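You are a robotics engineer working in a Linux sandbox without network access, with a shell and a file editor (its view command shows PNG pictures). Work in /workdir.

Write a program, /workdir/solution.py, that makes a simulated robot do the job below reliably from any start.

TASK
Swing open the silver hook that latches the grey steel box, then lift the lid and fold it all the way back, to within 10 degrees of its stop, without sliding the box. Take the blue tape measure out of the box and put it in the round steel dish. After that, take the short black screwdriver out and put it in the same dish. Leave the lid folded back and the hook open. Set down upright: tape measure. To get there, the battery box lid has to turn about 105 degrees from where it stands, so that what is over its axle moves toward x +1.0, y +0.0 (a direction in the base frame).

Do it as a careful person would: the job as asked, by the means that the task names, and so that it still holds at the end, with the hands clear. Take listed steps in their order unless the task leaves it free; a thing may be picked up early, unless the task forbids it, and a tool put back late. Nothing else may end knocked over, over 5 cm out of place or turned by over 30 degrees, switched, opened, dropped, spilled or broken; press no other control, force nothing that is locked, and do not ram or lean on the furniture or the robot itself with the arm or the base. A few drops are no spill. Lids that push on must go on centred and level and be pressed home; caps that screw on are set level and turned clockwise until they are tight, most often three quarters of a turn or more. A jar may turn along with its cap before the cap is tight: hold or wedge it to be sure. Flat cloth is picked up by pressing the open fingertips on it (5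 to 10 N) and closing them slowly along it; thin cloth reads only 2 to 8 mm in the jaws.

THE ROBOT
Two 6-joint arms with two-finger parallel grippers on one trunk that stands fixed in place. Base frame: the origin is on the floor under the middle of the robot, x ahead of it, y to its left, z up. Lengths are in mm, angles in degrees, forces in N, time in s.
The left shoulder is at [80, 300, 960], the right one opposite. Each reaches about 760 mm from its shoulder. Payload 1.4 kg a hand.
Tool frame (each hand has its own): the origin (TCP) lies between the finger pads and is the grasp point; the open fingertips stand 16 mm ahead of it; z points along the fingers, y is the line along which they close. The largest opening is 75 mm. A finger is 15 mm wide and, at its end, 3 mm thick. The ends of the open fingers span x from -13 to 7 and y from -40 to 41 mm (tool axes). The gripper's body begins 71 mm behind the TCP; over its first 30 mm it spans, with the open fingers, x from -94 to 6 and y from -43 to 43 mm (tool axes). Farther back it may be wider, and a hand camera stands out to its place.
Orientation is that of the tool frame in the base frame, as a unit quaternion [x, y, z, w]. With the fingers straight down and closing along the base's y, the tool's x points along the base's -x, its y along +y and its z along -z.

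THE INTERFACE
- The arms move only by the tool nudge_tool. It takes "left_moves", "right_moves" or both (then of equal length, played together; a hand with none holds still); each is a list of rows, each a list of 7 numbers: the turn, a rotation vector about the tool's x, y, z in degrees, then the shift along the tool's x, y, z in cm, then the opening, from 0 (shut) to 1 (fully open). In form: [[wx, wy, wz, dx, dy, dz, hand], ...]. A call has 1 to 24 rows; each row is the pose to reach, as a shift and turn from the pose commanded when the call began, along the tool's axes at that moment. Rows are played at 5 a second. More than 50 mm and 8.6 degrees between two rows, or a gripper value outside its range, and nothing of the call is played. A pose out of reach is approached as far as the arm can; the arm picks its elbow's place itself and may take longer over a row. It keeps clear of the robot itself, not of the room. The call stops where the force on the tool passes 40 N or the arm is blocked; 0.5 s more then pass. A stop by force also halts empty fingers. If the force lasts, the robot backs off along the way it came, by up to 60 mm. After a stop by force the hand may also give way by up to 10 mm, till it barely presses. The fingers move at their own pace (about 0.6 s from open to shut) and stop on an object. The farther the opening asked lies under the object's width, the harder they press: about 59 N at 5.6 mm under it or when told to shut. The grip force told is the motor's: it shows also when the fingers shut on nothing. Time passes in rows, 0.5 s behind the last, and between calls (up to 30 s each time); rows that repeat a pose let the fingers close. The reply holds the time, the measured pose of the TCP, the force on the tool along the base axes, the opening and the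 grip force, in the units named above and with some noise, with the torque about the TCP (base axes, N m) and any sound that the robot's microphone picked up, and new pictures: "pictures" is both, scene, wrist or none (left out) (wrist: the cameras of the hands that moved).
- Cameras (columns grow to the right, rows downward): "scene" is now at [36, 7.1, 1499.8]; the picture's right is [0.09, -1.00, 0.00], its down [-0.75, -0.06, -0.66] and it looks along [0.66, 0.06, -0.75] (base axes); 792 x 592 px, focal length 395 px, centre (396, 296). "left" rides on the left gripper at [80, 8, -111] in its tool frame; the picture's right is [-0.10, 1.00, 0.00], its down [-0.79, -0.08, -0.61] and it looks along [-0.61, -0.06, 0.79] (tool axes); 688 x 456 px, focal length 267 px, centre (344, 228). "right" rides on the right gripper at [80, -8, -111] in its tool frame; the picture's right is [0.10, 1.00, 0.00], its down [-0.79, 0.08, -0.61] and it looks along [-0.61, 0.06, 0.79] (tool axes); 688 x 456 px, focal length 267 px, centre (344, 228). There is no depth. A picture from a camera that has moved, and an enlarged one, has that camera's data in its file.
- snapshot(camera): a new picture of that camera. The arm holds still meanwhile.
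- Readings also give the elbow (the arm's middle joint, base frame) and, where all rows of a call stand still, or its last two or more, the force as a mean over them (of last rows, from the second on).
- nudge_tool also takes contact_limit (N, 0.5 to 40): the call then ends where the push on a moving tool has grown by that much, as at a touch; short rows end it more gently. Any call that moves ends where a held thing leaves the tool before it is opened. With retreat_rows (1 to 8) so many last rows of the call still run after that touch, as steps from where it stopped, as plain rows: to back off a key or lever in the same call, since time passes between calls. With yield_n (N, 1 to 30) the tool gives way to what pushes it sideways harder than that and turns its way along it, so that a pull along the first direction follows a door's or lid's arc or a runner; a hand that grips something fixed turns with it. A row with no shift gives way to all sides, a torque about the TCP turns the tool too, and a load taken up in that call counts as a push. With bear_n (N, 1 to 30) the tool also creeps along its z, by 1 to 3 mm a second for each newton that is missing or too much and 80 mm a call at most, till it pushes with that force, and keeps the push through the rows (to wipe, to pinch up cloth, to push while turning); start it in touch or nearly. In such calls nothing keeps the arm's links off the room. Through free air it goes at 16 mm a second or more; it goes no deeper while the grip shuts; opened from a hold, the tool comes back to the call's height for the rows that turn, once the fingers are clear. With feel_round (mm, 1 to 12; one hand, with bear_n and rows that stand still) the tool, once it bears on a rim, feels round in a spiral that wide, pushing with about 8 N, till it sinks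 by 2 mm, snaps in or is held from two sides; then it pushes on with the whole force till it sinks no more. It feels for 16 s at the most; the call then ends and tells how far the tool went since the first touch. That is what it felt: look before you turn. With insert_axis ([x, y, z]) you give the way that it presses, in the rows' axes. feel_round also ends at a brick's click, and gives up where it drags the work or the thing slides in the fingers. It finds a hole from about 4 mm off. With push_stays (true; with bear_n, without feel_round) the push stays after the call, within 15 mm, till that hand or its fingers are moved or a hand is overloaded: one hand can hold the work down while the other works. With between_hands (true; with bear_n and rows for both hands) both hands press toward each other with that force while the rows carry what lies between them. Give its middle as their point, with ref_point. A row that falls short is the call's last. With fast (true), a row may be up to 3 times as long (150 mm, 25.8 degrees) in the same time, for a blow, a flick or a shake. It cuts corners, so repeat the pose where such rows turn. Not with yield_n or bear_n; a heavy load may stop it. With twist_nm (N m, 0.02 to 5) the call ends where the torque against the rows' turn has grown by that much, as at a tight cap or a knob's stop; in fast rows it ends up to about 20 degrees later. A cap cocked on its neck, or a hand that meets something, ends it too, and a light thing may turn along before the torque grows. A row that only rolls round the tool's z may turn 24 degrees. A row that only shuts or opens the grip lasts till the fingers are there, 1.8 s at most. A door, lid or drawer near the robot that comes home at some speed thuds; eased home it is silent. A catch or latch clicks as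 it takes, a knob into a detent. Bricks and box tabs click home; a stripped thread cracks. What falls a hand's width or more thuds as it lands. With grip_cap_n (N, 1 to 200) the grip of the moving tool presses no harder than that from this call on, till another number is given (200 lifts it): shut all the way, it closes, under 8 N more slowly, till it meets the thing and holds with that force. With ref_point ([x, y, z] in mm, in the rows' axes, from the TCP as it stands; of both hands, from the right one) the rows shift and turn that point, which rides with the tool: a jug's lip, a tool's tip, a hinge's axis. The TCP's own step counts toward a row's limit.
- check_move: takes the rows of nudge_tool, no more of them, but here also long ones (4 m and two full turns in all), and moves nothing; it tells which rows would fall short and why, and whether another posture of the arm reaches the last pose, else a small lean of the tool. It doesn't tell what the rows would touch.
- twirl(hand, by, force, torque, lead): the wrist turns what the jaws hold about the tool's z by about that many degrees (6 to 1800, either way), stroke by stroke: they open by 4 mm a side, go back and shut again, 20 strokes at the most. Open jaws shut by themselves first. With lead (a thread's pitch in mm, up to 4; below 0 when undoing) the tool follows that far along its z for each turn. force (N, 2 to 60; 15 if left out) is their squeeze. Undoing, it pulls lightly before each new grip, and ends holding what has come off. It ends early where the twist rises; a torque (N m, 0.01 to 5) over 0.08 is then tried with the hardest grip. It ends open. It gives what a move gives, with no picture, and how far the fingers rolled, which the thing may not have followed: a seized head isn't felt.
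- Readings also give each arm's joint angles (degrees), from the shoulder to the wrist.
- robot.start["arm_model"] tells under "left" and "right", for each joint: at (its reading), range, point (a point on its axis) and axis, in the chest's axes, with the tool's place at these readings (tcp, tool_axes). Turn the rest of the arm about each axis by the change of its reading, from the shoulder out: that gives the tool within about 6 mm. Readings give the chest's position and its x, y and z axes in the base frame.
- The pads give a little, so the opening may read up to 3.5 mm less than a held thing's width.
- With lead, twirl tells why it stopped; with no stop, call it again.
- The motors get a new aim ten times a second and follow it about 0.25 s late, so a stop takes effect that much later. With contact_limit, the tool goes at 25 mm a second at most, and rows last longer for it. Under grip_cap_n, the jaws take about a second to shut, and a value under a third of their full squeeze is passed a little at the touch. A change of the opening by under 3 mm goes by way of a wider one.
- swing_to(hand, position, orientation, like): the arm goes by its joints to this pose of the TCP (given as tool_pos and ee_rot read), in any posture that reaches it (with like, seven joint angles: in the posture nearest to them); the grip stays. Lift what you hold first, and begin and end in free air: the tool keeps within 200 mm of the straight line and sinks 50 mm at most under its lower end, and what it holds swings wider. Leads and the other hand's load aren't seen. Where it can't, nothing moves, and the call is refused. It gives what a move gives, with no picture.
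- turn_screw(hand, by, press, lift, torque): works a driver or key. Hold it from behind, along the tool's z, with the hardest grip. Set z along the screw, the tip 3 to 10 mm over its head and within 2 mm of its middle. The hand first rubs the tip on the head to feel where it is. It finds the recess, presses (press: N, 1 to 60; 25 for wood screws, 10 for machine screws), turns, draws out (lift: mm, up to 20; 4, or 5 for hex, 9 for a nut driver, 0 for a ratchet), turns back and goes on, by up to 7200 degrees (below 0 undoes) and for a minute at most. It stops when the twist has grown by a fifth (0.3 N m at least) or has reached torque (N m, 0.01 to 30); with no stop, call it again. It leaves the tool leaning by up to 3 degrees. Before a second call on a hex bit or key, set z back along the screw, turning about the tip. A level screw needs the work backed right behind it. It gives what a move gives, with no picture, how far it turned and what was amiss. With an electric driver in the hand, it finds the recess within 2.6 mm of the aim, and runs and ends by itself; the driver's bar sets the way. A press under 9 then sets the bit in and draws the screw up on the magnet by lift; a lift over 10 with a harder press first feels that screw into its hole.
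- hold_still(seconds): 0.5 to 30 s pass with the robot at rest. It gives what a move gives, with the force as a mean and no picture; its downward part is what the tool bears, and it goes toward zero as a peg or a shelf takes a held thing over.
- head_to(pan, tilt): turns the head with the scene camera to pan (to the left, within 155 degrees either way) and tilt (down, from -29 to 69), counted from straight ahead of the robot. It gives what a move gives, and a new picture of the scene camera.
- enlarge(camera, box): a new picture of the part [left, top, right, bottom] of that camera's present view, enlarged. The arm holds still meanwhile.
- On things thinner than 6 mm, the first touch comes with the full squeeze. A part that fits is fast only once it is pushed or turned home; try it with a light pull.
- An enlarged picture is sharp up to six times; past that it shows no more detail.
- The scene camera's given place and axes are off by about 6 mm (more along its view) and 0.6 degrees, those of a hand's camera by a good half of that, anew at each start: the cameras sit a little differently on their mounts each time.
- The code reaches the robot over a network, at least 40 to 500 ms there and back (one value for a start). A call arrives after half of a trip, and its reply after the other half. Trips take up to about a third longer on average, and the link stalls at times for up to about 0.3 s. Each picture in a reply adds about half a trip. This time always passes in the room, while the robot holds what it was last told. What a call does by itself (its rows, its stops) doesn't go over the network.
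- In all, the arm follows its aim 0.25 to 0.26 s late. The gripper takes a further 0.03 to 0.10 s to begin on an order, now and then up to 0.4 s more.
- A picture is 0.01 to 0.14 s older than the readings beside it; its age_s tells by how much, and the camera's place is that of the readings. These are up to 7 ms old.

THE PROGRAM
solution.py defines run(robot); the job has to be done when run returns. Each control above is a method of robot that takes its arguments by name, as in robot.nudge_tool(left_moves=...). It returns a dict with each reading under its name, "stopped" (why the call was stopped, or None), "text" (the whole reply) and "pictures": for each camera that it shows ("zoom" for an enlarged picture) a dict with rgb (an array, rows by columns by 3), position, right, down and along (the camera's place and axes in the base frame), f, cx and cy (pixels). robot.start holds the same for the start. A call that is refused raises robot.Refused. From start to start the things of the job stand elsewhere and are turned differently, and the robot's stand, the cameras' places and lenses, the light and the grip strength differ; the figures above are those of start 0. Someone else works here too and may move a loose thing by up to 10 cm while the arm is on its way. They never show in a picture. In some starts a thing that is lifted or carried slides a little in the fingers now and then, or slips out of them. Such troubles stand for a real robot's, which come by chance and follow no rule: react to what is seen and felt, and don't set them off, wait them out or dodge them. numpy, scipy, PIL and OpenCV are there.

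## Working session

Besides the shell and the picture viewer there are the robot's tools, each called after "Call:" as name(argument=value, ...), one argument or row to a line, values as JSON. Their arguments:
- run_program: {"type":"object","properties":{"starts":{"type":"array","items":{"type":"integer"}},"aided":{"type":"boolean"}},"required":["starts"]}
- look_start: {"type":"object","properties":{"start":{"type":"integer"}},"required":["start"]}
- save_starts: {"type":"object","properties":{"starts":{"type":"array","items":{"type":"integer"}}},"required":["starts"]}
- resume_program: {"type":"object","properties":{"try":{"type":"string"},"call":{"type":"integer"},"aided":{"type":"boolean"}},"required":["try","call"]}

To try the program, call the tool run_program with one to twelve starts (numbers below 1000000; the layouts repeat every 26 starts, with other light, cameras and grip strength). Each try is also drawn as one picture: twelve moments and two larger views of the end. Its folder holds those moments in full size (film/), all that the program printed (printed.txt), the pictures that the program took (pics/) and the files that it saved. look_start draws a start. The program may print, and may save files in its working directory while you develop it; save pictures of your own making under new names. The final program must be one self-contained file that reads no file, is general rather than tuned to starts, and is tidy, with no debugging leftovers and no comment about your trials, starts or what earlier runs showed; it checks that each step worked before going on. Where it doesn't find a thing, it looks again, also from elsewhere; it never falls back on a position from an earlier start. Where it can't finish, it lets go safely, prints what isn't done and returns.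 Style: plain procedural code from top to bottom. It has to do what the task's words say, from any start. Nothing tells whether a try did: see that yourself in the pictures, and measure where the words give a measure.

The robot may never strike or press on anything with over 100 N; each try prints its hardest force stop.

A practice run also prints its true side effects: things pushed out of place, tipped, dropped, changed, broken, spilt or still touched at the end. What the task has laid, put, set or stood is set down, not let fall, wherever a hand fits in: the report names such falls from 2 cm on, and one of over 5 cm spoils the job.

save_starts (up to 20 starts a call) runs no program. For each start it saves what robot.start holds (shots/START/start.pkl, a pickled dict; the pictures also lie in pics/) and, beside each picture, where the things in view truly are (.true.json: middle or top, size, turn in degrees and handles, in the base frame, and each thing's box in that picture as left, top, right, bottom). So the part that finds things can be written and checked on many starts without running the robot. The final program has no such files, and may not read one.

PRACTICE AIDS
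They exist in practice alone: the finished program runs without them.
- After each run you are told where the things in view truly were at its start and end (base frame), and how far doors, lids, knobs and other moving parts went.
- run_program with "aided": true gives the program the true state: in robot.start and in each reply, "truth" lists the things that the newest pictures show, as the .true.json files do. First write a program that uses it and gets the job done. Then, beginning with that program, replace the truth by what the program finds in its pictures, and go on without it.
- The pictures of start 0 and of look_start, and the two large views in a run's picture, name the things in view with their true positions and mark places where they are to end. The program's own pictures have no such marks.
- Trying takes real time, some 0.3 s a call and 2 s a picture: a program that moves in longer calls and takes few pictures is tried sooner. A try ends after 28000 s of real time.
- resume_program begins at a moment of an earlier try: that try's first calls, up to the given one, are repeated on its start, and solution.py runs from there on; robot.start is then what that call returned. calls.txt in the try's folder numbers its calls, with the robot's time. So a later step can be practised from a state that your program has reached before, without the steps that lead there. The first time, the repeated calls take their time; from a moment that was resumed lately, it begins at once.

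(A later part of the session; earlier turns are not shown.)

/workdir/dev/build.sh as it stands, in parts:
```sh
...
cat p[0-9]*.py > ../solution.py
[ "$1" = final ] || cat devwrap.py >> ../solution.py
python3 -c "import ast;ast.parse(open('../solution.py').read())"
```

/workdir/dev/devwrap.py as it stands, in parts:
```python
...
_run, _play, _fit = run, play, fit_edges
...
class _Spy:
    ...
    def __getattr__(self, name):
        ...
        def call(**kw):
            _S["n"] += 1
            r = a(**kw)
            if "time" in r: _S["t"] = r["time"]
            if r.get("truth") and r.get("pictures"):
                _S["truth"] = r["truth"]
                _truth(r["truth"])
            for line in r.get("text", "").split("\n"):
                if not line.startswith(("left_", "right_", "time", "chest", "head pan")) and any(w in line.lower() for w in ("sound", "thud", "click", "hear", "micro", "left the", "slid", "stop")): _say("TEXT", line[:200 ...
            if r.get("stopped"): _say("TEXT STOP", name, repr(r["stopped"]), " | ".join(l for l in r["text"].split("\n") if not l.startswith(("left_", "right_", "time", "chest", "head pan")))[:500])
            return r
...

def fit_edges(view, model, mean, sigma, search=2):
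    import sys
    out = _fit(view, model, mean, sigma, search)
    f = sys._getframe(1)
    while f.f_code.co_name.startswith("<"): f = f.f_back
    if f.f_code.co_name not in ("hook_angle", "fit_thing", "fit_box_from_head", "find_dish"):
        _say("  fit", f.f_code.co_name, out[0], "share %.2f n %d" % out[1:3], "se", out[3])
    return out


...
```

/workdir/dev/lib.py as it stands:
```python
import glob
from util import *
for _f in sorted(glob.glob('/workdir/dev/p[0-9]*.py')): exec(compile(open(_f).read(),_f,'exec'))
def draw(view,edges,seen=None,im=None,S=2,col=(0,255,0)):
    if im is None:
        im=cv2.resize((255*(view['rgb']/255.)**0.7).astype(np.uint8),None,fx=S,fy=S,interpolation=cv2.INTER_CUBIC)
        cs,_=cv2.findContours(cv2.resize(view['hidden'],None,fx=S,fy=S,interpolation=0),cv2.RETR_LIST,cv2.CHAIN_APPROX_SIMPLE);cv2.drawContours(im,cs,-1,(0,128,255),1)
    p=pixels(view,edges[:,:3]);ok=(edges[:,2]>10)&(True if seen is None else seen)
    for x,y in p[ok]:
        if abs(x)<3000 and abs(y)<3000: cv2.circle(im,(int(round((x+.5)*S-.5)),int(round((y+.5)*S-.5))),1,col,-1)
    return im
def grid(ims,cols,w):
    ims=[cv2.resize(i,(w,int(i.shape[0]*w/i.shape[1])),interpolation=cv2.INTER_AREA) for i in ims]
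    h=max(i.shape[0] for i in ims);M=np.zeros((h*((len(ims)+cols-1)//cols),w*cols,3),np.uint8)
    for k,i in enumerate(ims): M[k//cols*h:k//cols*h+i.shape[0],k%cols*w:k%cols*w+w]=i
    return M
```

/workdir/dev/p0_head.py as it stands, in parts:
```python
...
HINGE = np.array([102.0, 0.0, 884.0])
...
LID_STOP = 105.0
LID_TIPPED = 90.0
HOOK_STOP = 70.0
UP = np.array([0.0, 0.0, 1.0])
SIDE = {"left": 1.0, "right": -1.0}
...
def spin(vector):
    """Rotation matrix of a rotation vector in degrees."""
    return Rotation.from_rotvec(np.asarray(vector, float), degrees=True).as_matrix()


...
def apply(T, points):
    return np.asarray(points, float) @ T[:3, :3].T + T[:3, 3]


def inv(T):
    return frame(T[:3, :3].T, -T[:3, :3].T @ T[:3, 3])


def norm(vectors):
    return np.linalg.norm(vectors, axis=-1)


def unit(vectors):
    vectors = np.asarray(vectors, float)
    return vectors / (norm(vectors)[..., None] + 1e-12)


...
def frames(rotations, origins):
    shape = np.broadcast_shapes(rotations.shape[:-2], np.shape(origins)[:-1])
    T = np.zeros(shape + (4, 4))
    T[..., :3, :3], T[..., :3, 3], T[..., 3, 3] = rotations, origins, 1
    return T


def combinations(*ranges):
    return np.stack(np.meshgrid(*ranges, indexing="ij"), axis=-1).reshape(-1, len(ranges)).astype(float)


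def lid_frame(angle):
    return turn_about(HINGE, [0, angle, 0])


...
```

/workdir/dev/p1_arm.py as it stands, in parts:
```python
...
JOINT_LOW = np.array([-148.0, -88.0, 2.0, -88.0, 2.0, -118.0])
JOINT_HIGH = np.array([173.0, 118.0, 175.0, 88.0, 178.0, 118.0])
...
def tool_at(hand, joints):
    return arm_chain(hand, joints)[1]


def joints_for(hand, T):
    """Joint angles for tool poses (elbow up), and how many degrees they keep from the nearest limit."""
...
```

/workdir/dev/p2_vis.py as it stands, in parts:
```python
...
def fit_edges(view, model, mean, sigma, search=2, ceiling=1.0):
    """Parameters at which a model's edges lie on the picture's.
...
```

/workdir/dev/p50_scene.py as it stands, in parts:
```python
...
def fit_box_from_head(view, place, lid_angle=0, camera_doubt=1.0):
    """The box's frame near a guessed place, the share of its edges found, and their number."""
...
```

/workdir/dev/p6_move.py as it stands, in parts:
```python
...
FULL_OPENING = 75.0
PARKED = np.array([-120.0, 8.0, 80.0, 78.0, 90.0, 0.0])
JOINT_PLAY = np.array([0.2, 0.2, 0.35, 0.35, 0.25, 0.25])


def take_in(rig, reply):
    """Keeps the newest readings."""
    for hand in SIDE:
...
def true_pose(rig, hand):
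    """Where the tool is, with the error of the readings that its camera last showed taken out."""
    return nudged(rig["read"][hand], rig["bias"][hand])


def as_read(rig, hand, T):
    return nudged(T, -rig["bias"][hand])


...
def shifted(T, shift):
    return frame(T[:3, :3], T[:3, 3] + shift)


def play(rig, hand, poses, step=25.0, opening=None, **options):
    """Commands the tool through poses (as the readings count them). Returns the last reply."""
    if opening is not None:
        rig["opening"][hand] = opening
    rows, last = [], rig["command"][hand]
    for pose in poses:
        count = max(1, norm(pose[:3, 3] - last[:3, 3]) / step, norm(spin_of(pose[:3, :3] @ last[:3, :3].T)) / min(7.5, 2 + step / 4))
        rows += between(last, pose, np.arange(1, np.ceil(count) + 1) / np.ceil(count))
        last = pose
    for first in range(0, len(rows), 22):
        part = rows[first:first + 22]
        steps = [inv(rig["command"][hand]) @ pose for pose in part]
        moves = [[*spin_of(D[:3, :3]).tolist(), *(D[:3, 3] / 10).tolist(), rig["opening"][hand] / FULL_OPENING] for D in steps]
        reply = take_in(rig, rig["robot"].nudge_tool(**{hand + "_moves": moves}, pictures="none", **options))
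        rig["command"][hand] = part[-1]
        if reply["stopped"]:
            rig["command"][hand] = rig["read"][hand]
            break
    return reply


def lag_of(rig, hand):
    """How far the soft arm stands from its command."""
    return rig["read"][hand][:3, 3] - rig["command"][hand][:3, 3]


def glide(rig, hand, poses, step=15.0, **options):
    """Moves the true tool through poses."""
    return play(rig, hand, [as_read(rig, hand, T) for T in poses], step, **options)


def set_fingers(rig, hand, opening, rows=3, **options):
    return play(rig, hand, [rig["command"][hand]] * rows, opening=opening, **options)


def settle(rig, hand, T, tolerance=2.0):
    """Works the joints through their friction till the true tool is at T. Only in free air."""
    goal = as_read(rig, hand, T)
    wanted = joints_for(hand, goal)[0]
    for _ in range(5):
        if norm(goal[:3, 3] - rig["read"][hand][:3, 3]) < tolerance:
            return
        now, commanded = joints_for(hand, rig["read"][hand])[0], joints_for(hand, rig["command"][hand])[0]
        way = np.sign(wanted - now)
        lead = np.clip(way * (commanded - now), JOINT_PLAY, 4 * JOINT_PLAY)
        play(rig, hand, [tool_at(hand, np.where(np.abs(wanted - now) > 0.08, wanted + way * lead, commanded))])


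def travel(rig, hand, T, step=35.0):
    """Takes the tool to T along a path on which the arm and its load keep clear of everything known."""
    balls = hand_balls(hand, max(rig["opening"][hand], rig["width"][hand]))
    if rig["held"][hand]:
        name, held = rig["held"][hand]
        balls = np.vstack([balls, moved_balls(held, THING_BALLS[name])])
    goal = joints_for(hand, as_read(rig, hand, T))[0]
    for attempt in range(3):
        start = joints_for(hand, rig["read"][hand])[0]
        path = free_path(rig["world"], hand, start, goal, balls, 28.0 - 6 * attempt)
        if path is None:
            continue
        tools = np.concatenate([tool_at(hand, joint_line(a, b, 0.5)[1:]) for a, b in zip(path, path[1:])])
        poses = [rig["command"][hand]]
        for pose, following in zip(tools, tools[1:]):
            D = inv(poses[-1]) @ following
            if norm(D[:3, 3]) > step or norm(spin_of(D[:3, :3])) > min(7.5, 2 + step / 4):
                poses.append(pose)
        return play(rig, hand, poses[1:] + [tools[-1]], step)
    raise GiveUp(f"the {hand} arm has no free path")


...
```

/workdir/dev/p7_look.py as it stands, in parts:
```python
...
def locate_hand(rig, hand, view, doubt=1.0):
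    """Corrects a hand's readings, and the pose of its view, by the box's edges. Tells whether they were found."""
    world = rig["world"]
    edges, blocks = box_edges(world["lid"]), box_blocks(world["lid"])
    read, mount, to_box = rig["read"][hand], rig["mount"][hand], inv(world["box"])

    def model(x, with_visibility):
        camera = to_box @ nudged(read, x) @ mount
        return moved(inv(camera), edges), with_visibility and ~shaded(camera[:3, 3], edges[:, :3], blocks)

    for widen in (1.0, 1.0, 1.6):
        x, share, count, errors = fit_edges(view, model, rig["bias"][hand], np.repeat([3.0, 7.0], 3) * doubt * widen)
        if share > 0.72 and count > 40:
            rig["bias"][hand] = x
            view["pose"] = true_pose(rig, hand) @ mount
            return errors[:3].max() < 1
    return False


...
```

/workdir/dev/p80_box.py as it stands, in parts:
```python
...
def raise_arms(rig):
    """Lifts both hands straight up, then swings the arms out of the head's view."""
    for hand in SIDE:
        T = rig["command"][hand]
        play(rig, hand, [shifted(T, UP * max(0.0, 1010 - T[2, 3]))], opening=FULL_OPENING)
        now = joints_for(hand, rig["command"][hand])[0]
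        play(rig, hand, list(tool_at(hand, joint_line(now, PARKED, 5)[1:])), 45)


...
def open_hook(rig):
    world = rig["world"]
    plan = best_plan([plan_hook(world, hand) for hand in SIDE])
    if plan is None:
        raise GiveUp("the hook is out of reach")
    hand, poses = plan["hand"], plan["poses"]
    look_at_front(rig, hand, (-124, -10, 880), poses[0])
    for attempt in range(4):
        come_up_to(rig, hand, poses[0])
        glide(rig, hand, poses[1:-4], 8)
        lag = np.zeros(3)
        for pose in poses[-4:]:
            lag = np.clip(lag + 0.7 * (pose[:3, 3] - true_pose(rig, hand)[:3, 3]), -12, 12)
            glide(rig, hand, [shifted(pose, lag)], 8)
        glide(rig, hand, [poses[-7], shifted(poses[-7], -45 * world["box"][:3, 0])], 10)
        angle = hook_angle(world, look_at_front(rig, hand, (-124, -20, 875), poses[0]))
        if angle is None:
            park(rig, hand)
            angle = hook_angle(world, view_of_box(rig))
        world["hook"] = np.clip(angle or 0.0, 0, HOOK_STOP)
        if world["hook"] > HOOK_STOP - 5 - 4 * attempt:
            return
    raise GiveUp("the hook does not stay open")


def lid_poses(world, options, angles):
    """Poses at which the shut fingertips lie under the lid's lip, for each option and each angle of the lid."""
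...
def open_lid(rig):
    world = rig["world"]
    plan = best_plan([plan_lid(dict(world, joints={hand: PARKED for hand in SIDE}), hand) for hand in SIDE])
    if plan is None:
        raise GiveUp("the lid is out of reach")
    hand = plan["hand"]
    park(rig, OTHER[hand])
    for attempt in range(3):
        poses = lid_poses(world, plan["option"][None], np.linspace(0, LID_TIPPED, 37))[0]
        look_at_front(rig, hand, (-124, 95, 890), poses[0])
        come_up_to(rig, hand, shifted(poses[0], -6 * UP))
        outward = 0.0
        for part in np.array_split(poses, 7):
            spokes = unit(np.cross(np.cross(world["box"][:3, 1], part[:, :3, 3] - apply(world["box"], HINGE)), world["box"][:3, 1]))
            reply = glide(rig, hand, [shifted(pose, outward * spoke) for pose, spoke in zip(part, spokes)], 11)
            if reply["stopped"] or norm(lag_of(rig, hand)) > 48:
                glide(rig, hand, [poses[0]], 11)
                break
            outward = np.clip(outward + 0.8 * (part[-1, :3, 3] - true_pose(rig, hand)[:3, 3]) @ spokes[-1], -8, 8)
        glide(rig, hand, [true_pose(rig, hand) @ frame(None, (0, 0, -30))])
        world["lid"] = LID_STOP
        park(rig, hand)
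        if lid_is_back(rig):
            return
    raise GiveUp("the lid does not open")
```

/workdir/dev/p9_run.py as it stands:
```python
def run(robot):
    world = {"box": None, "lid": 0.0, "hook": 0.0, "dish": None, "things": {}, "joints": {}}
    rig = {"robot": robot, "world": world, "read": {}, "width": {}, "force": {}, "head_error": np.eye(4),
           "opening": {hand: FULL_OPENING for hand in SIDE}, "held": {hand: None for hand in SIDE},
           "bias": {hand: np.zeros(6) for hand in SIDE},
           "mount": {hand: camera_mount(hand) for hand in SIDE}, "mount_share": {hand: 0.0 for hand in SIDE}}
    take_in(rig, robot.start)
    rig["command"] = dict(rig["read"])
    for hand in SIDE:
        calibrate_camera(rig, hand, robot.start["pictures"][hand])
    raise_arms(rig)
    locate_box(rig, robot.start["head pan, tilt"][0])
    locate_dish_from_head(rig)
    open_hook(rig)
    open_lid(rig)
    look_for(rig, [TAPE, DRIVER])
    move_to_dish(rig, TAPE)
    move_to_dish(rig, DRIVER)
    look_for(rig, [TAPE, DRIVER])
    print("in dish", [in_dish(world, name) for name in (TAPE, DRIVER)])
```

```bash
cd /workdir/dev; cat p2_vis.py p3_box.py p50_scene.py; cat replay.py t_stiff.py | head -90
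```

```text
# ---------------------------------------------------------------- fitting edges to pictures

STEP, WARM_LEFT, LINE = 0, 1, 2


def make_view(picture):
    """A picture with its camera's pose and the channels in which edges are sought."""
    rgb = picture["rgb"].astype(np.float32)
    log = np.log(cv2.GaussianBlur(rgb, (0, 0), 0.8) + 25.0)
    axes = np.array([picture["right"], picture["down"], picture["along"]], float).T
    return {
        "rgb": rgb,
        "light": log.mean(axis=2),
        "warm": log[..., 0] - log[..., 2],
        "pose": frame(Rotation.from_matrix(axes).as_matrix(), picture["position"]),
        "f": float(picture["f"]),
        "centre": np.array([picture["cx"], picture["cy"]], float) - 0.5,
        "hidden": np.zeros(rgb.shape[:2], np.uint8),
    }


def coarser(view, focal_length):
    """The view reduced to a focal length, if it is finer than that."""
    scale = focal_length / view["f"]
    if scale >= 1:
        return view
    small = {key: cv2.resize(view[key], None, fx=scale, fy=scale, interpolation=cv2.INTER_AREA) for key in ("rgb", "light", "warm", "hidden")}
    small.update({key: cv2.GaussianBlur(small[key], (0, 0), 0.8 * np.sqrt(1 - scale ** 2)) for key in ("light", "warm")})
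    return dict(view, **small, f=focal_length, centre=(view["centre"] + 0.5) * scale - 0.5)


def pixels(view, local):
    """Pixels of points that are given in the camera's own axes."""
    return view["f"] * local[..., :2] / np.maximum(local[..., 2:], 1.0) + view["centre"]


def project(view, points):
    return pixels(view, apply(inv(view["pose"]), points))


def on_plane(view, pix, height):
    """Where the rays through some pixels meet a level plane."""
    pix = np.asarray(pix, float)
    rays = np.concatenate([(pix - view["centre"]) / view["f"], np.ones(pix.shape[:-1] + (1,))], axis=-1)
    rays = rays @ view["pose"][:3, :3].T
    eye = view["pose"][:3, 3]
    return eye + rays * ((height - eye[2]) / np.minimum(rays[..., 2], -1e-3))[..., None]


def sample(image, pix):
    pix = np.asarray(pix, np.float32)
    flat = pix.reshape(-1, 2)
    flat = np.pad(flat, ((0, -len(flat) % 512 + 512), (0, 0))).reshape(-1, 512, 2)
    values = cv2.remap(image, flat, None, cv2.INTER_LINEAR, borderMode=cv2.BORDER_REPLICATE)
    return values.reshape((-1,) + image.shape[2:])[:pix.size // 2].reshape(pix.shape[:-1] + image.shape[2:])


def in_sight(view, pix):
    height, width = view["hidden"].shape
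    inside = (pix[..., 0] > 2) & (pix[..., 0] < width - 3) & (pix[..., 1] > 2) & (pix[..., 1] < height - 3)
    return inside & (sample(view["hidden"], pix) == 0)


def outline(corners, kind, spacing, closed=False):
    """Samples along a polygon, as rows of place, direction and kind of edge."""
    corners = np.array(corners, float)
    ends = np.roll(corners, -1, axis=0) if closed else corners[1:]
    rows = []
    for a, b in zip(corners, ends):
        count = max(1, int(round(norm(b - a) / spacing)))
        for share in (np.arange(count) + 0.5) / count:
            rows.append(np.r_[a + share * (b - a), unit(b - a), kind])
    return np.array(rows)


def moved(T, edges):
    return np.hstack([apply(T, edges[:, :3]), edges[:, 3:6] @ T[:3, :3].T, edges[:, 6:]])


def shaded(eye, points, blocks):
    """Which points lie behind one of the blocks (frame, low corner, high corner)."""
    behind = np.zeros(len(points), bool)
    for T, low, high in blocks:
        start = apply(inv(T), eye)
        way = apply(inv(T), points) - start + 1e-9
        a, b = (np.add(low, 0.3) - start) / way, (np.subtract(high, 0.3) - start) / way
        enter, leave = np.minimum(a, b).max(axis=1), np.maximum(a, b).min(axis=1)
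        behind |= (enter < leave) & (enter < 1) & (leave > 0)
    return behind


def edge_response(view, pix, normals, kinds, reach):
    """How much each place across the expected edges looks like such an edge (0 to 1)."""
    offsets = np.arange(-reach - 2, reach + 3)
    across = pix[:, None] + offsets[None, :, None] * normals[:, None]
    light, warm = sample(view["light"], across), sample(view["warm"], across)
    d_light, d_warm = light[:, 3:-1] - light[:, 1:-3], warm[:, 3:-1] - warm[:, 1:-3]
    strength = np.hypot(d_light, d_warm)
    gate = np.clip((warm[:, 4:] - warm[:, :-4]) / 0.2, 0, 1)
    line = np.abs(light[:, 2:-2] - (light[:, 4:] + light[:, :-4]) / 2) - np.abs(light[:, 4:] - light[:, :-4]) / 2
    kinds = kinds[:, None]
    strength = np.where(kinds == WARM_LEFT, strength * gate, np.where(kinds == LINE, 2 * np.maximum(line, 0), strength))
    strength = np.maximum(strength - 0.015, 0)
    return strength / (strength + 0.08) * in_sight(view, across[:, 2:-2])


def linearise(view, model, x, sigma):
    """Visible edge samples of a model, and how they shift across themselves with its parameters."""
    edges, seen = model(x, True)
    pix = pixels(view, edges[:, :3])
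    seen = seen & (edges[:, 2] > 20) & in_sight(view, pix)
    edges, pix = edges[seen], pix[seen]
    along = unit(pixels(view, edges[:, :3] + edges[:, 3:6]) - pix)
    normals = np.stack([along[:, 1], -along[:, 0]], axis=1)
    slopes = np.zeros((len(pix), len(x)))
    for i, step in enumerate(np.diag(sigma * 0.01)):
        shifted = pixels(view, model(x + step, False)[0][seen, :3])
        slopes[:, i] = ((shifted - pix) * normals).sum(axis=1) * 100
    return pix, normals, edges[:, 6], slopes


def search_edges(view, model, x, mean, sigma, ceiling):
    """Coarse stage of a fit: a shrinking random search over the edge responses, which count up to a ceiling."""
    pix, normals, kinds, slopes = linearise(view, model, x, sigma)
    if len(pix) < 8:
        return x
    spread = np.median(norm(slopes))
    reach = int(np.clip(3.5 * spread, 6, 90))
    response = edge_response(view, pix, normals, kinds, reach)
    response = response / np.maximum(ndimage.maximum_filter1d(response, 5, axis=1), ceiling)
    rows = np.arange(len(pix))[None]
    offset = (x - mean) / sigma
    best = np.zeros((1, len(x)))
    for scale in (1.0, 0.5, 0.3, 0.15, 0.08, 0.04):
        width = max(0.8, 0.3 * scale * spread)
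        table = ndimage.gaussian_filter1d(ndimage.maximum_filter1d(response, int(width) * 2 + 1, axis=1), width * 0.7, axis=1)
        table = np.pad(table - 0.7 * table.mean(axis=1, keepdims=True), ((0, 0), (1, 1)))
        count = 500 * len(x)
        tries = best[RANDOM.integers(len(best), size=count)] + RANDOM.normal(size=(count, len(x))) * scale
        tries = np.vstack([best, tries])
        places = np.clip(np.rint(tries @ slopes.T).astype(int) + reach + 1, 0, 2 * reach + 2)
        score = table[rows, places].mean(axis=1) - 0.004 * ((tries + offset) ** 2).sum(axis=1)
        best = tries[np.argsort(-score)[:40]]
    return x + best[0] * sigma


def fit_edges(view, model, mean, sigma, search=2, ceiling=1.0):
    """Parameters at which a model's edges lie on the picture's.

    model(x, with_visibility) gives edge samples in the camera's axes and which of them can be seen.
    Returns the parameters, the share of the samples that found an edge, their number and the
    parameters' standard errors.
    """
    mean, sigma = np.array(mean, float), np.array(sigma, float)
    x = mean.copy()
    for _ in range(search):
        x = search_edges(view, model, x, mean, sigma, ceiling)
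    for width in (2.5, 2.0, 1.5, 1.2, 1.0):
        pix, normals, kinds, slopes = linearise(view, model, x, sigma)
        if len(pix) < 8:
            return x, 0.0, len(pix), sigma
        response = edge_response(view, pix, normals, kinds, 7)
        rows = np.arange(len(pix))
        peaks = (response[:, 1:-1] >= response[:, :-2]) & (response[:, 1:-1] >= response[:, 2:])
        at = (response[:, 1:-1] * peaks * np.exp(-0.5 * (np.arange(-6, 7) / (2 * width)) ** 2)).argmax(axis=1) + 1
        a, b, c = (response[rows, at + k] / (1.0 - response[rows, at + k]) for k in (-1, 0, 1))
        miss = at - 7 + np.clip(0.5 * (a - c) / np.minimum(a - 2 * b + c, -1e-6), -0.5, 0.5)
        weight = response[rows, at] * peaks[rows, at - 1] / (1 + (miss / width) ** 2) ** 2
        normal = (slopes.T * weight) @ slopes / 2 + np.eye(len(x))
        x = x + sigma * np.linalg.solve(normal, (slopes.T * weight) @ miss / 2 - (x - mean) / sigma)
    found = (np.abs(miss) < 1.5) & (response[rows, at] > 0.15) & peaks[rows, at - 1]
    return x, float(found.mean()), len(pix), sigma * np.sqrt(np.diag(np.linalg.inv(normal)))


# ---------------------------------------------------------------- what the box looks like

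def rectangle(axis, level, low, high):
    """Corners of a rectangle that lies square to one axis."""
    return [np.insert(np.array(c, float), axis, level) for c in (low, (low[0], high[1]), high, (high[0], low[1]))]


def walls(low, high):
    return [((-100, -195, low), (-97, 195, high)), ((97, -195, low), (100, 195, high)),
            ((-100, -195, low), (100, -192, high)), ((-100, 192, low), (100, 195, high))]


def box_blocks(lid_angle):
    """The box as blocks (frame, low corner, high corner) that hide what lies behind them."""
    if lid_angle == 0:
        return [(np.eye(4), (-100, -195, TABLE), (100, 195, LID_TOP)), (np.eye(4), (-120, 60, 899), (-100, 130, 902))]
    body = walls(TABLE, RIM) + [((-100, -195, TABLE), (100, 195, BOX_FLOOR))]
    lid = walls(884, LID_TOP) + [((-100, -195, 905), (100, 195, LID_TOP))]
    return [(np.eye(4), *block) for block in body] + [(lid_frame(lid_angle), *block) for block in lid]


def lid_edges(angle):
    rings = [rectangle(2, 884, (-100, -195), (100, 195)), rectangle(2, 905, (-97, -192), (97, 192)), rectangle(2, LID_TOP, (-100, -195), (100, 195))]
    lip = outline([(-101, 60, 900), (-120, 60, 900), (-120, 130, 900), (-101, 130, 900)], STEP, 6)
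    return moved(lid_frame(angle), np.vstack([outline(ring, STEP, 10, True) for ring in rings] + [lip]))


def box_edges(lid_angle):
    """Edge samples of the box, with its lid shut or open."""
    parts = [outline(rectangle(2, TABLE, (-100, -195), (100, 195)), WARM_LEFT, 8, True),
             outline(rectangle(0, -100.4, (55, 809), (165, 839)), WARM_LEFT, 5, True)]
    for u, v in ((-100, -195), (-100, 195), (100, -195), (100, 195)):
        parts.append(outline([(u, v, TABLE + 3), (u, v, RIM - 3)], STEP, 6))
    if lid_angle == 0:
        parts.append(outline(rectangle(2, RIM + 0.7, (-100, -195), (100, 195)), LINE, 9, True))
        parts.append(outline(rectangle(2, LID_TOP, (-100, -195), (100, 195)), STEP, 8, True))
        parts.append(outline([(-101, 60, 902), (-120, 60, 902), (-120, 130, 902), (-101, 130, 902)], STEP, 6))
    else:
        parts += [outline(rectangle(2, RIM, (-u, -v), (u, v)), STEP, 8, True) for u, v in ((100, 195), (97, 192))]
        parts += [outline(rectangle(2, BOX_FLOOR, (-97, -192), (97, 192)), STEP, 10, True), lid_edges(lid_angle)]
    return np.vstack(parts)


HOOK_PLATE = [(-13, 848), (-13, 904), (7, 904), (7, 897.5), (-5.5, 897.5), (-5.5, 862), (7, 862), (7, 848)]
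HOOK_TAB = [(-13.3, 877), (-13.3, 897), (-8.3, 897), (-8.3, 877)]
HOOK_PARTS = [((-109, -13, 848), (-103, -5.5, 904)), ((-109, -13, 897.5), (-103, 7, 904)), ((-109, -13, 848), (-103, 7, 862)),
              ((-124, -13.3, 877), (-108, -8.3, 897))]


def hook_edges():
    """Edge samples of the shut hook."""
    parts = []
    for corners, front, back in ((HOOK_PLATE, -109, -103), (HOOK_TAB, -124, -109)):
        parts += [outline([(u, v, z) for v, z in corners], STEP, 3, True) for u in (front, back)]
        parts += [outline([(front, v, z), (back, v, z)], STEP, 3) for v, z in corners]
    return np.vstack(parts)


def nudged(T, x):
    """A pose turned about its own origin by x[:3] and shifted by x[3:]."""
    return frame(spin(x[:3]) @ T[:3, :3], T[:3, 3] + x[3:])


def finger_edges(opening):
    """The fingers' outline as their own camera sees it, in the tool frame."""
    parts = []
    for side in (1, -1):
        back = [(6.8, side * (opening / 2 + y), z) for y, z in ((2.4, 13.3), (4.7, 0.3), (7.0, -12.7), (21.7, -46.7))]
        pad = [(x, side * (opening / 2 + 0.8), z) for x, z in ((-10.6, 13.3), (-20.2, 2.3), (-27.7, -9.7), (-35.6, -21.7))]
        tip = [(5.8, side * (opening / 2 + y), 15.8) for y in (1.0, 2.8)]
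        parts += [outline(back, STEP, 3), outline(pad, STEP, 3), outline(tip, STEP, 0.5)]
    return np.vstack(parts)


def hide(view, pieces, margin):
    """Marks the pixels that some convex pieces cover."""
    to_camera = inv(view["pose"])
    for piece in pieces:
        local = apply(to_camera, piece)
        if (local[:, 2] > 15).sum() > 2:
            hull = cv2.convexHull(np.clip(pixels(view, local[local[:, 2] > 15]), -8000, 8000).astype(np.int32))
            cv2.fillConvexPoly(view["hidden"], hull, 1)
            cv2.polylines(view["hidden"], [hull], True, 1, 2 * margin)


# ---------------------------------------------------------------- finding things from the head

def hide_robot(view, world, openings):
    """Marks the pixels of a head picture that the robot's own parts cover."""
    star = 1.05 * unit(np.vstack([np.eye(3), -np.eye(3), corners_of((-1, -1, -1), (1, 1, 1))]))
    pieces = [corners_of(*TRUNK_BLOCKS[0])]
    for hand, joints in world["joints"].items():
        chain, tool = arm_chain(hand, joints)
        centres, radii = arm_balls(hand, joints)
        pieces += [np.vstack([a + 52 * star, b + 52 * star]) for a, b in zip(chain, chain[1:])]
        pieces += [centre + radius * star for centre, radius in zip(centres, radii)]
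        pieces += [apply(tool, piece) for piece in hand_pieces(openings[hand])]
        pieces.append(apply(tool, np.vstack([(85, 0, -120) + 25 * star, (-20, 0, -122) + 10 * star])))
    hide(view, pieces, max(2, int(view["f"] / 120)))


def top_view(view, height, centre, half, cell):
    """The picture's channels laid onto a level plane: rows run along x, columns along y."""
    steps = np.arange(-half, half + cell, cell)
    x, y = np.meshgrid(centre[0] + steps, centre[1] + steps, indexing="ij")
    pix = project(view, np.stack([x, y, np.full_like(x, height)], axis=-1))
    return x, y, sample(view["light"], pix), sample(view["warm"], pix), in_sight(view, pix)


def peaks_of(score, count, apart):
    tops = np.argwhere(score == ndimage.maximum_filter(score, apart))
    return tops[np.argsort(-score[tuple(tops.T)])[:count]]


def lid_guesses(view):
    """Places and turns at which a plain rectangle as large as the shut lid shows."""
    cell = 5.0
    x, y, light, warm, seen = top_view(view, LID_TOP, (250, 0), 1000, cell)
    slopes = [[cv2.Sobel(channel, cv2.CV_32F, dy, dx, ksize=3) / 4 for channel in (light, warm)] for dx, dy in ((1, 0), (0, 1))]
    slopes = np.array(slopes) * seen
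    busy = np.sqrt((slopes ** 2).sum(axis=(0, 1)))
    busy = np.where(seen, busy / (busy + 0.06), 0.3).astype(np.float32)
    offsets = np.stack(np.meshgrid(*[np.arange(-46, 47) * cell] * 2, indexing="ij"), axis=-1)
    turns = np.arange(0, 180, 5.0)
    scores = []
    for turn in np.radians(turns):
        axes = np.array([[np.cos(turn), np.sin(turn)], [-np.sin(turn), np.cos(turn)]])
        beyond = np.abs(offsets @ axes.T) - (100, 195)
        inside = (beyond.max(axis=-1) < -14).astype(np.float32)
        score = -cv2.filter2D(busy, -1, inside / inside.sum())
        for k in (0, 1):
            edge = np.hypot(*np.tensordot(axes[k], slopes, 1)).astype(np.float32)
            edge = cv2.dilate(edge / (edge + 0.15), np.ones((3, 3), np.uint8))
            border = ((np.abs(beyond[..., k]) < 3) & (beyond[..., 1 - k] < 0)).astype(np.float32)
            score += 0.5 * cv2.filter2D(edge, -1, border / border.sum())
        scores.append(score)
    return [(x[i, j], y[i, j], turns[k]) for k, i, j in peaks_of(np.array(scores), 5, 11)]


def fit_box_from_head(view, place, lid_angle=0, camera_doubt=1.0):
    """The box's frame near a guessed place, the share of its edges found, and their number."""
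    edges, blocks = box_edges(lid_angle), box_blocks(lid_angle)

    def cameras(x):
        box = flat_frame(*x[:3])
        return box, inv(box) @ nudged(view["pose"], x[3:])

    def model(x, with_visibility):
        camera = cameras(x)[1]
        return moved(inv(camera), edges), with_visibility and ~shaded(camera[:3, 3], edges[:, :3], blocks)

    x, share, count, _ = fit_edges(view, model, np.r_[place, np.zeros(6)], np.r_[10, 10, 3, camera_doubt * np.repeat([0.5, 4], 3)])
    return x[:3], nudged(view["pose"], x[3:]), share, count


def find_box(view):
    """Fits of the shut box, the best first: place, true camera pose, share of the edges found, their number."""
    fits = [fit_box_from_head(view, (x, y, turn + flip)) for x, y, turn in lid_guesses(view)[:3] for flip in (0, -180)]
    return sorted(fits, key=lambda fit: -(fit[2] - 0.5) * fit[3])

from lib import *
import os
def views(run):
    d=pickle.load(open(f"/workdir/runs/{run}/dev.pkl","rb"))["views"]
    fs=sorted(f for f in glob.glob(f"/workdir/runs/{run}/pics/*.png") if not os.path.basename(f).startswith("000"))
    assert len(fs)==len(d),(len(fs),len(d))
    return [dict(n=v[0],pose=v[1],world=v[2],bias=v[3],mount=v[4],read=v[5],width=v[6],head_error=v[7],truth=v[8],file=f,cam=f.split("_")[-1][:-4]) for v,f in zip(d,fs)]
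def rig_of(v,held=None):
    return dict(world=v["world"],bias=dict(v["bias"]),mount=dict(v["mount"]),read=dict(v["read"]),width=v["width"],head_error=v["head_error"],held={h:held for h in SIDE})
def view_from(v):
    w=make_view(load(v["file"]));w["pose"]=v["pose"]
    if v["cam"] in SIDE:
        h=v["cam"];hide(w,[apply(nudged(v["read"][h],v["bias"][h]),p) for p in hand_pieces(v["width"][h])],3)
    else: hide_robot(w,v["world"],v["width"])
    return w
def overlay(v,bias=None,S=1,things=()):
    w=view_from(v);world=v["world"]
    if bias is not None: w["pose"]=nudged(v["read"][v["cam"]],bias)@v["mount"][v["cam"]]
    e=box_edges(world["lid"]);cam=inv(world["box"])@w["pose"]
    im=draw(w,moved(inv(cam),e),~shaded(cam[:3,3],e[:,:3],box_blocks(world["lid"])),S=S)
    for name,P in things:
        im=draw(w,moved(inv(w["pose"])@P,thing_edges(name,apply(inv(P),w["pose"][:3,3]))),None,im,S,(255,0,0))
    return im
def true_things(v):
    T={t["name"]:t for t in v["truth"] or []};out={}
    B=v["world"]["box"]
    return {TAPE:B@flat_frame(-11,-50,-90,764),DRIVER:B@flat_frame(-10,60,-90,764)}
from lib import *
import re
def jac(hand,q):
    T=tool_at(hand,q);J=np.zeros((6,6))
    for j in range(6):
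        d=np.zeros(6);d[j]=0.01;S=tool_at(hand,q+d)
        J[:3,j]=(S[:3,3]-T[:3,3])/np.radians(0.01)/1000;J[3:,j]=spin_of(S[:3,:3]@T[:3,:3].T)/0.01
    return J
def rows(run):
    d=pickle.load(open(f"../runs/{run}/dev.pkl","rb"));L=d["log"]
    B=[v[2]["box"] for v in d["views"] if v[2]["box"] is not None][0]
    Fs=[np.array(re.search(r" F \[(.*?)\]",l).group(1).split(),float) for l in open(f"../runs/{run}/log.txt") if " lag [" in l]
    return [(l,B[:3,:3]@F) for l,F in list(zip(L,Fs))[4:]]
if __name__=="__main__":
  for run in ("008_start0","008_start3","008_start4","008_start6"):
    A=[];b=[]
    for (hand,who,q0,qc,q),F in rows(run):
        J=jac(hand,q);M=np.linalg.inv(J.T)[:3]
        if np.abs(M).max()>15 or np.abs(qc-q).max()>4: continue
        A.append(-M*np.radians(qc-q));b.append(F)
    A=np.vstack(A);b=np.concatenate(b);k=np.linalg.lstsq(A,b,rcond=None)[0]
    print(run,len(b),"kp",k,"res",np.std(A@k-b),np.std(b))
```

```bash
cd /workdir/dev; python - <<'EOF'
import re
def sub(fn, a, b, n=1):
    s=open(fn).read(); assert s.count(a)>=1,(fn,a); open(fn,"w").write(s.replace(a,b) if n==0 else s.replace(a,b,n))
# ---- motion
sub("p6_move.py",'''JOINT_PLAY = np.array([0.2, 0.2, 0.35, 0.35, 0.25, 0.25])
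''','''JOINT_PLAY = np.array([0.2, 0.2, 0.35, 0.35, 0.25, 0.25])
JOINT_FRICTION = np.array([0.15, 0.45, 0.45, 0.45, 0.22, 0.22])
JOINT_STIFFNESS = np.array([80.0, 80.0, 80.0, 10.0, 10.0, 10.0])
SMALL_TURNS = spin(sorted(combinations(*[np.arange(-9, 10, 1.5)] * 3), key=norm))
''')
sub("p6_move.py",'''def play(rig, hand, poses, step=25.0, opening=None, **options):
    """Commands the tool through poses (as the readings count them). Returns the last reply."""
    if opening is not None:
        rig["opening"][hand] = opening
    rows, last = [], rig["command"][hand]
    for pose in poses:
''','''def within_reach(hand, T):
    """The pose itself or, past a joint's limit, a like one that the arm can take."""
    joints, room = joints_for(hand, T)
    if room > 0.2:
        return T
    poses = frames(SMALL_TURNS @ T[:3, :3], T[:3, 3])
    fits = joints_for(hand, poses)[1] > 0.2
    return poses[np.argmax(fits)] if fits.any() else tool_at(hand, np.clip(joints, JOINT_LOW + 0.3, JOINT_HIGH - 0.3))


def play(rig, hand, poses, step=25.0, opening=None, **options):
    """Commands the tool through poses (as the readings count them). Returns the last reply."""
    if opening is not None:
        rig["opening"][hand] = opening
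    rows, last = [], rig["command"][hand]
    for pose in (within_reach(hand, T) for T in poses):
''')
sub("p6_move.py",'''        if reply["stopped"]:
            rig["command"][hand] = rig["read"][hand]
            break
    return reply
''','''        if reply["stopped"] or "out of reach" in reply["text"]:
            rig["command"][hand], rig["adrift"][hand] = rig["read"][hand], True
        if reply["stopped"]:
            break
    return reply


def regain(rig, hand):
    """Where an arm's command is no longer known exactly, gives it a new one. Only in free air."""
    if not rig["adrift"][hand]:
        return
    T = within_reach(hand, rig["read"][hand])
    try:
        reply = rig["robot"].swing_to(hand=hand, position=T[:3, 3].tolist(), orientation=Rotation.from_matrix(T[:3, :3]).as_quat().tolist(),
                                      like=np.insert(joints_for(hand, T)[0], 2, 0).tolist())
    except rig["robot"].Refused:
        return
    take_in(rig, reply)
    rig["command"][hand], rig["adrift"][hand] = T, bool(reply["stopped"])
''')
sub("p6_move.py",'''def set_fingers(''','''def pushing(rig, hand, poses, forces):
    """The commands that take the true tool along a path while it pushes with some forces, for the joints give way."""
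    joints = joints_for(hand, np.array([as_read(rig, hand, T) for T in poses]))[0]
    levers = tool_at(hand, joints[:, None] + 0.01 * np.eye(6))[..., :3, 3] - tool_at(hand, joints)[:, None, :3, 3]
    torques = (levers * forces[:, None]).sum(axis=-1) / np.radians(0.01) / 1000
    return tool_at(hand, joints + np.degrees(torques / JOINT_STIFFNESS) + JOINT_FRICTION * np.tanh(np.gradient(joints, axis=0) / 0.1))


def set_fingers(''')
sub("p6_move.py",'''    goal = as_read(rig, hand, T)
    wanted''','''    goal = within_reach(hand, as_read(rig, hand, T))
    wanted''')
sub("p6_move.py",'''    goal = joints_for(hand, as_read(rig, hand, T))[0]
    for attempt in range(3):
        start = joints_for(hand, rig["read"][hand])[0]
''','''    regain(rig, hand)
    start, goal = (joints_for(hand, within_reach(hand, pose))[0] for pose in (rig["read"][hand], as_read(rig, hand, T)))
    for attempt in range(3):
''')
# ---- fits
sub("p2_vis.py",'''    return x, float(found.mean()), len(pix), sigma * np.sqrt(np.diag(np.linalg.inv(normal)))
''','''    return x, float(found.mean()), len(pix), sigma * np.sqrt(np.diag(np.linalg.inv(normal)))


def best_fit(view, model, mean, sigma):
    """The best of some fits that weigh faint edges differently."""
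    fits = []
    for ceiling in (0.3, 1.0, 0.3, 0.5):
        fits.append(fit_edges(view, model, mean, sigma, ceiling=ceiling))
        if fits[-1][1] > 0.96:
            break
    return max(fits, key=lambda fit: fit[1] * min(fit[2], 60))
''')
sub("p7_look.py",'''    for widen in (1.0, 1.0, 1.6):
        x, share, count, errors = fit_edges(view,''','''    for widen in (1.0, 1.6):
        x, share, count, errors = best_fit(view,''')
sub("p50_scene.py",'''def fit_box_from_head(view, place, lid_angle=0, camera_doubt=1.0):
    """The box's frame near a guessed place, the share of its edges found, and their number."""''','''def fit_box_from_head(view, place, lid_angle=0, camera_doubt=1.0, fit=best_fit):
    """The box's place near a guessed one, the camera's true pose, the share of the edges found, and their number."""''')
sub("p50_scene.py","x, share, count, _ = fit_edges(view, model, np.r_[place","x, share, count, _ = fit(view, model, np.r_[place")
sub("p50_scene.py","fit_box_from_head(view, (x, y, turn + flip)) for","fit_box_from_head(view, (x, y, turn + flip), fit=fit_edges) for")
# ---- box
sub("p80_box.py",'''opening=FULL_OPENING)
        now =''','''opening=FULL_OPENING)
        regain(rig, hand)
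        now =''')
sub("p80_box.py",'''        glide(rig, hand, poses[1:-4], 8)
        lag = np.zeros(3)
        for pose in poses[-4:]:
            lag = np.clip(lag + 0.7 * (pose[:3, 3] - true_pose(rig, hand)[:3, 3]), -12, 12)
            glide(rig, hand, [shifted(pose, lag)], 8)
''','''        ways = unit(np.gradient(poses[:, :3, 3], axis=0))
        play(rig, hand, pushing(rig, hand, poses, ways * np.linspace(0.5, 2.2 + 0.7 * attempt, len(poses))[:, None]), 8)
''')
sub("p80_box.py",'''        poses = lid_poses(world, plan["option"][None], np.linspace(0, LID_TIPPED, 37))[0]
''','''        angles = np.linspace(0, LID_TIPPED, 37)
        poses = lid_poses(world, plan["option"][None], angles)[0]
''')
sub("p80_box.py",'''        outward = 0.0
        for part in np.array_split(poses, 7):
            spokes = unit(np.cross(np.cross(world["box"][:3, 1], part[:, :3, 3] - apply(world["box"], HINGE)), world["box"][:3, 1]))
            reply = glide(rig, hand, [shifted(pose, outward * spoke) for pose, spoke in zip(part, spokes)], 11)
            if reply["stopped"] or norm(lag_of(rig, hand)) > 48:
                glide(rig, hand, [poses[0]], 11)
                break
            outward = np.clip(outward + 0.8 * (part[-1, :3, 3] - true_pose(rig, hand)[:3, 3]) @ spokes[-1], -8, 8)
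''','''        lids = np.array([world["box"] @ lid_frame(angle) for angle in angles])
        lifts = LID_WEIGHT * np.cos(np.radians(angles + 5)) * np.minimum(1, 0.3 + angles / 7)
        forces = lifts[:, None] * lids[:, :3, 2] + np.interp(angles, (25, 65), (0, 2.5 + attempt))[:, None] * lids[:, :3, 0]
        commands = pushing(rig, hand, poses, forces)
        for part in np.array_split(np.arange(len(poses)), 7):
            reply = play(rig, hand, commands[part], 11)
            if reply["stopped"] or norm(true_pose(rig, hand)[:3, 3] - poses[part[-1], :3, 3]) > 30:
                glide(rig, hand, poses[part[0]::-1], 11)
                break
''')
sub("p0_head.py",'''LID_TIPPED = 90.0
''','''LID_TIPPED = 90.0
LID_WEIGHT = 3.2
''')
sub("p9_run.py",'''"bias": {hand''','''"adrift": {hand: True for hand in SIDE}, "bias": {hand''')
sub("devwrap.py",'''def fit_edges(view, model, mean, sigma, search=2):
    import sys
    out = _fit(view, model, mean, sigma, search)
    f = sys._getframe(1)
    while f.f_code.co_name.startswith("<"): f = f.f_back
''','''def fit_edges(view, model, mean, sigma, search=2, ceiling=1.0):
    import sys
    out = _fit(view, model, mean, sigma, search, ceiling)
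    f = sys._getframe(1)
    while f.f_code.co_name.startswith("<") or f.f_code.co_name == "best_fit": f = f.f_back
''')
sub("devwrap.py",'''("sound", "thud",''','''("out of reach", "sound", "thud",''')
EOF
cat brief.py; grep -n "open_lid\|<open_lid" ../runs/008_start6/log.txt | head -14
```

```text
import sys,re
keys=("TEXT","TRUTH","plan_","pick_up (","lower_to_rest (","hook_angle","best_set_down","find_thing","end cpu","see_again","in_hand")
for d in sys.argv[1:]:
    print("==",d)
    for l in open(d+"/log.txt"):
        if any(k in l for k in keys):
            l=re.sub(r"\s+"," ",l).replace("array(","").replace("'","").replace("tape measure","tape").replace("screwdriver","drv")
            l=re.sub(r"cpu 0\.\d $","",l)
            print(l[:170] if "STOP" not in l else l[:600])
90:[58 97s] glide<open_lid r at [-129.6   89.8  917.2] lag [-12.2  -0.7 -24.3] F [-1.5 -0.5 -5.5] w 0.2 38.5 
91:[59 99s] glide<open_lid r at [-108.5   95.8  957.8] lag [-17.2   4.5 -35.4] F [-5.7 -0.8 -3.2] w 0.2 38.5 
92:[60 101s] glide<open_lid r at [ -75.6   94.  1012.4] lag [ -6.8   2.  -19.9] F [-4.6  0.  -3.6] w 0.2 38.3 
93:[61 102s] glide<open_lid r at [ -43.2   93.  1049.2] lag [ -6.3   0.3 -17. ] F [-5.5 -1.  -1.4] w 0.2 38.0 
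94:[62 104s] glide<open_lid r at [   0.5   92.5 1076.5] lag [ -4.3  -1.  -12.7] F [-6.  -0.5 -1.3] w 0.2 38.5 
95:[63 106s] glide<open_lid r at [  49.1   92.9 1094.4] lag [-3.  -1.3 -6.7] F [-5.4 -1.   0.5] w 0.2 38.8 
96:[64 107s] glide<open_lid r at [ 100.    91.2 1099.2] lag [-0.7 -3.8 -1.1] F [-5.2 -1.4  1.1] w 0.2 38.9 
97:[65 109s] glide<open_lid r at [  74.8   89.9 1093. ] lag [ 4.7 -1.4 -3.8] F [ 5.1 -0.5 -0.5] w 0.2 38.4 
```

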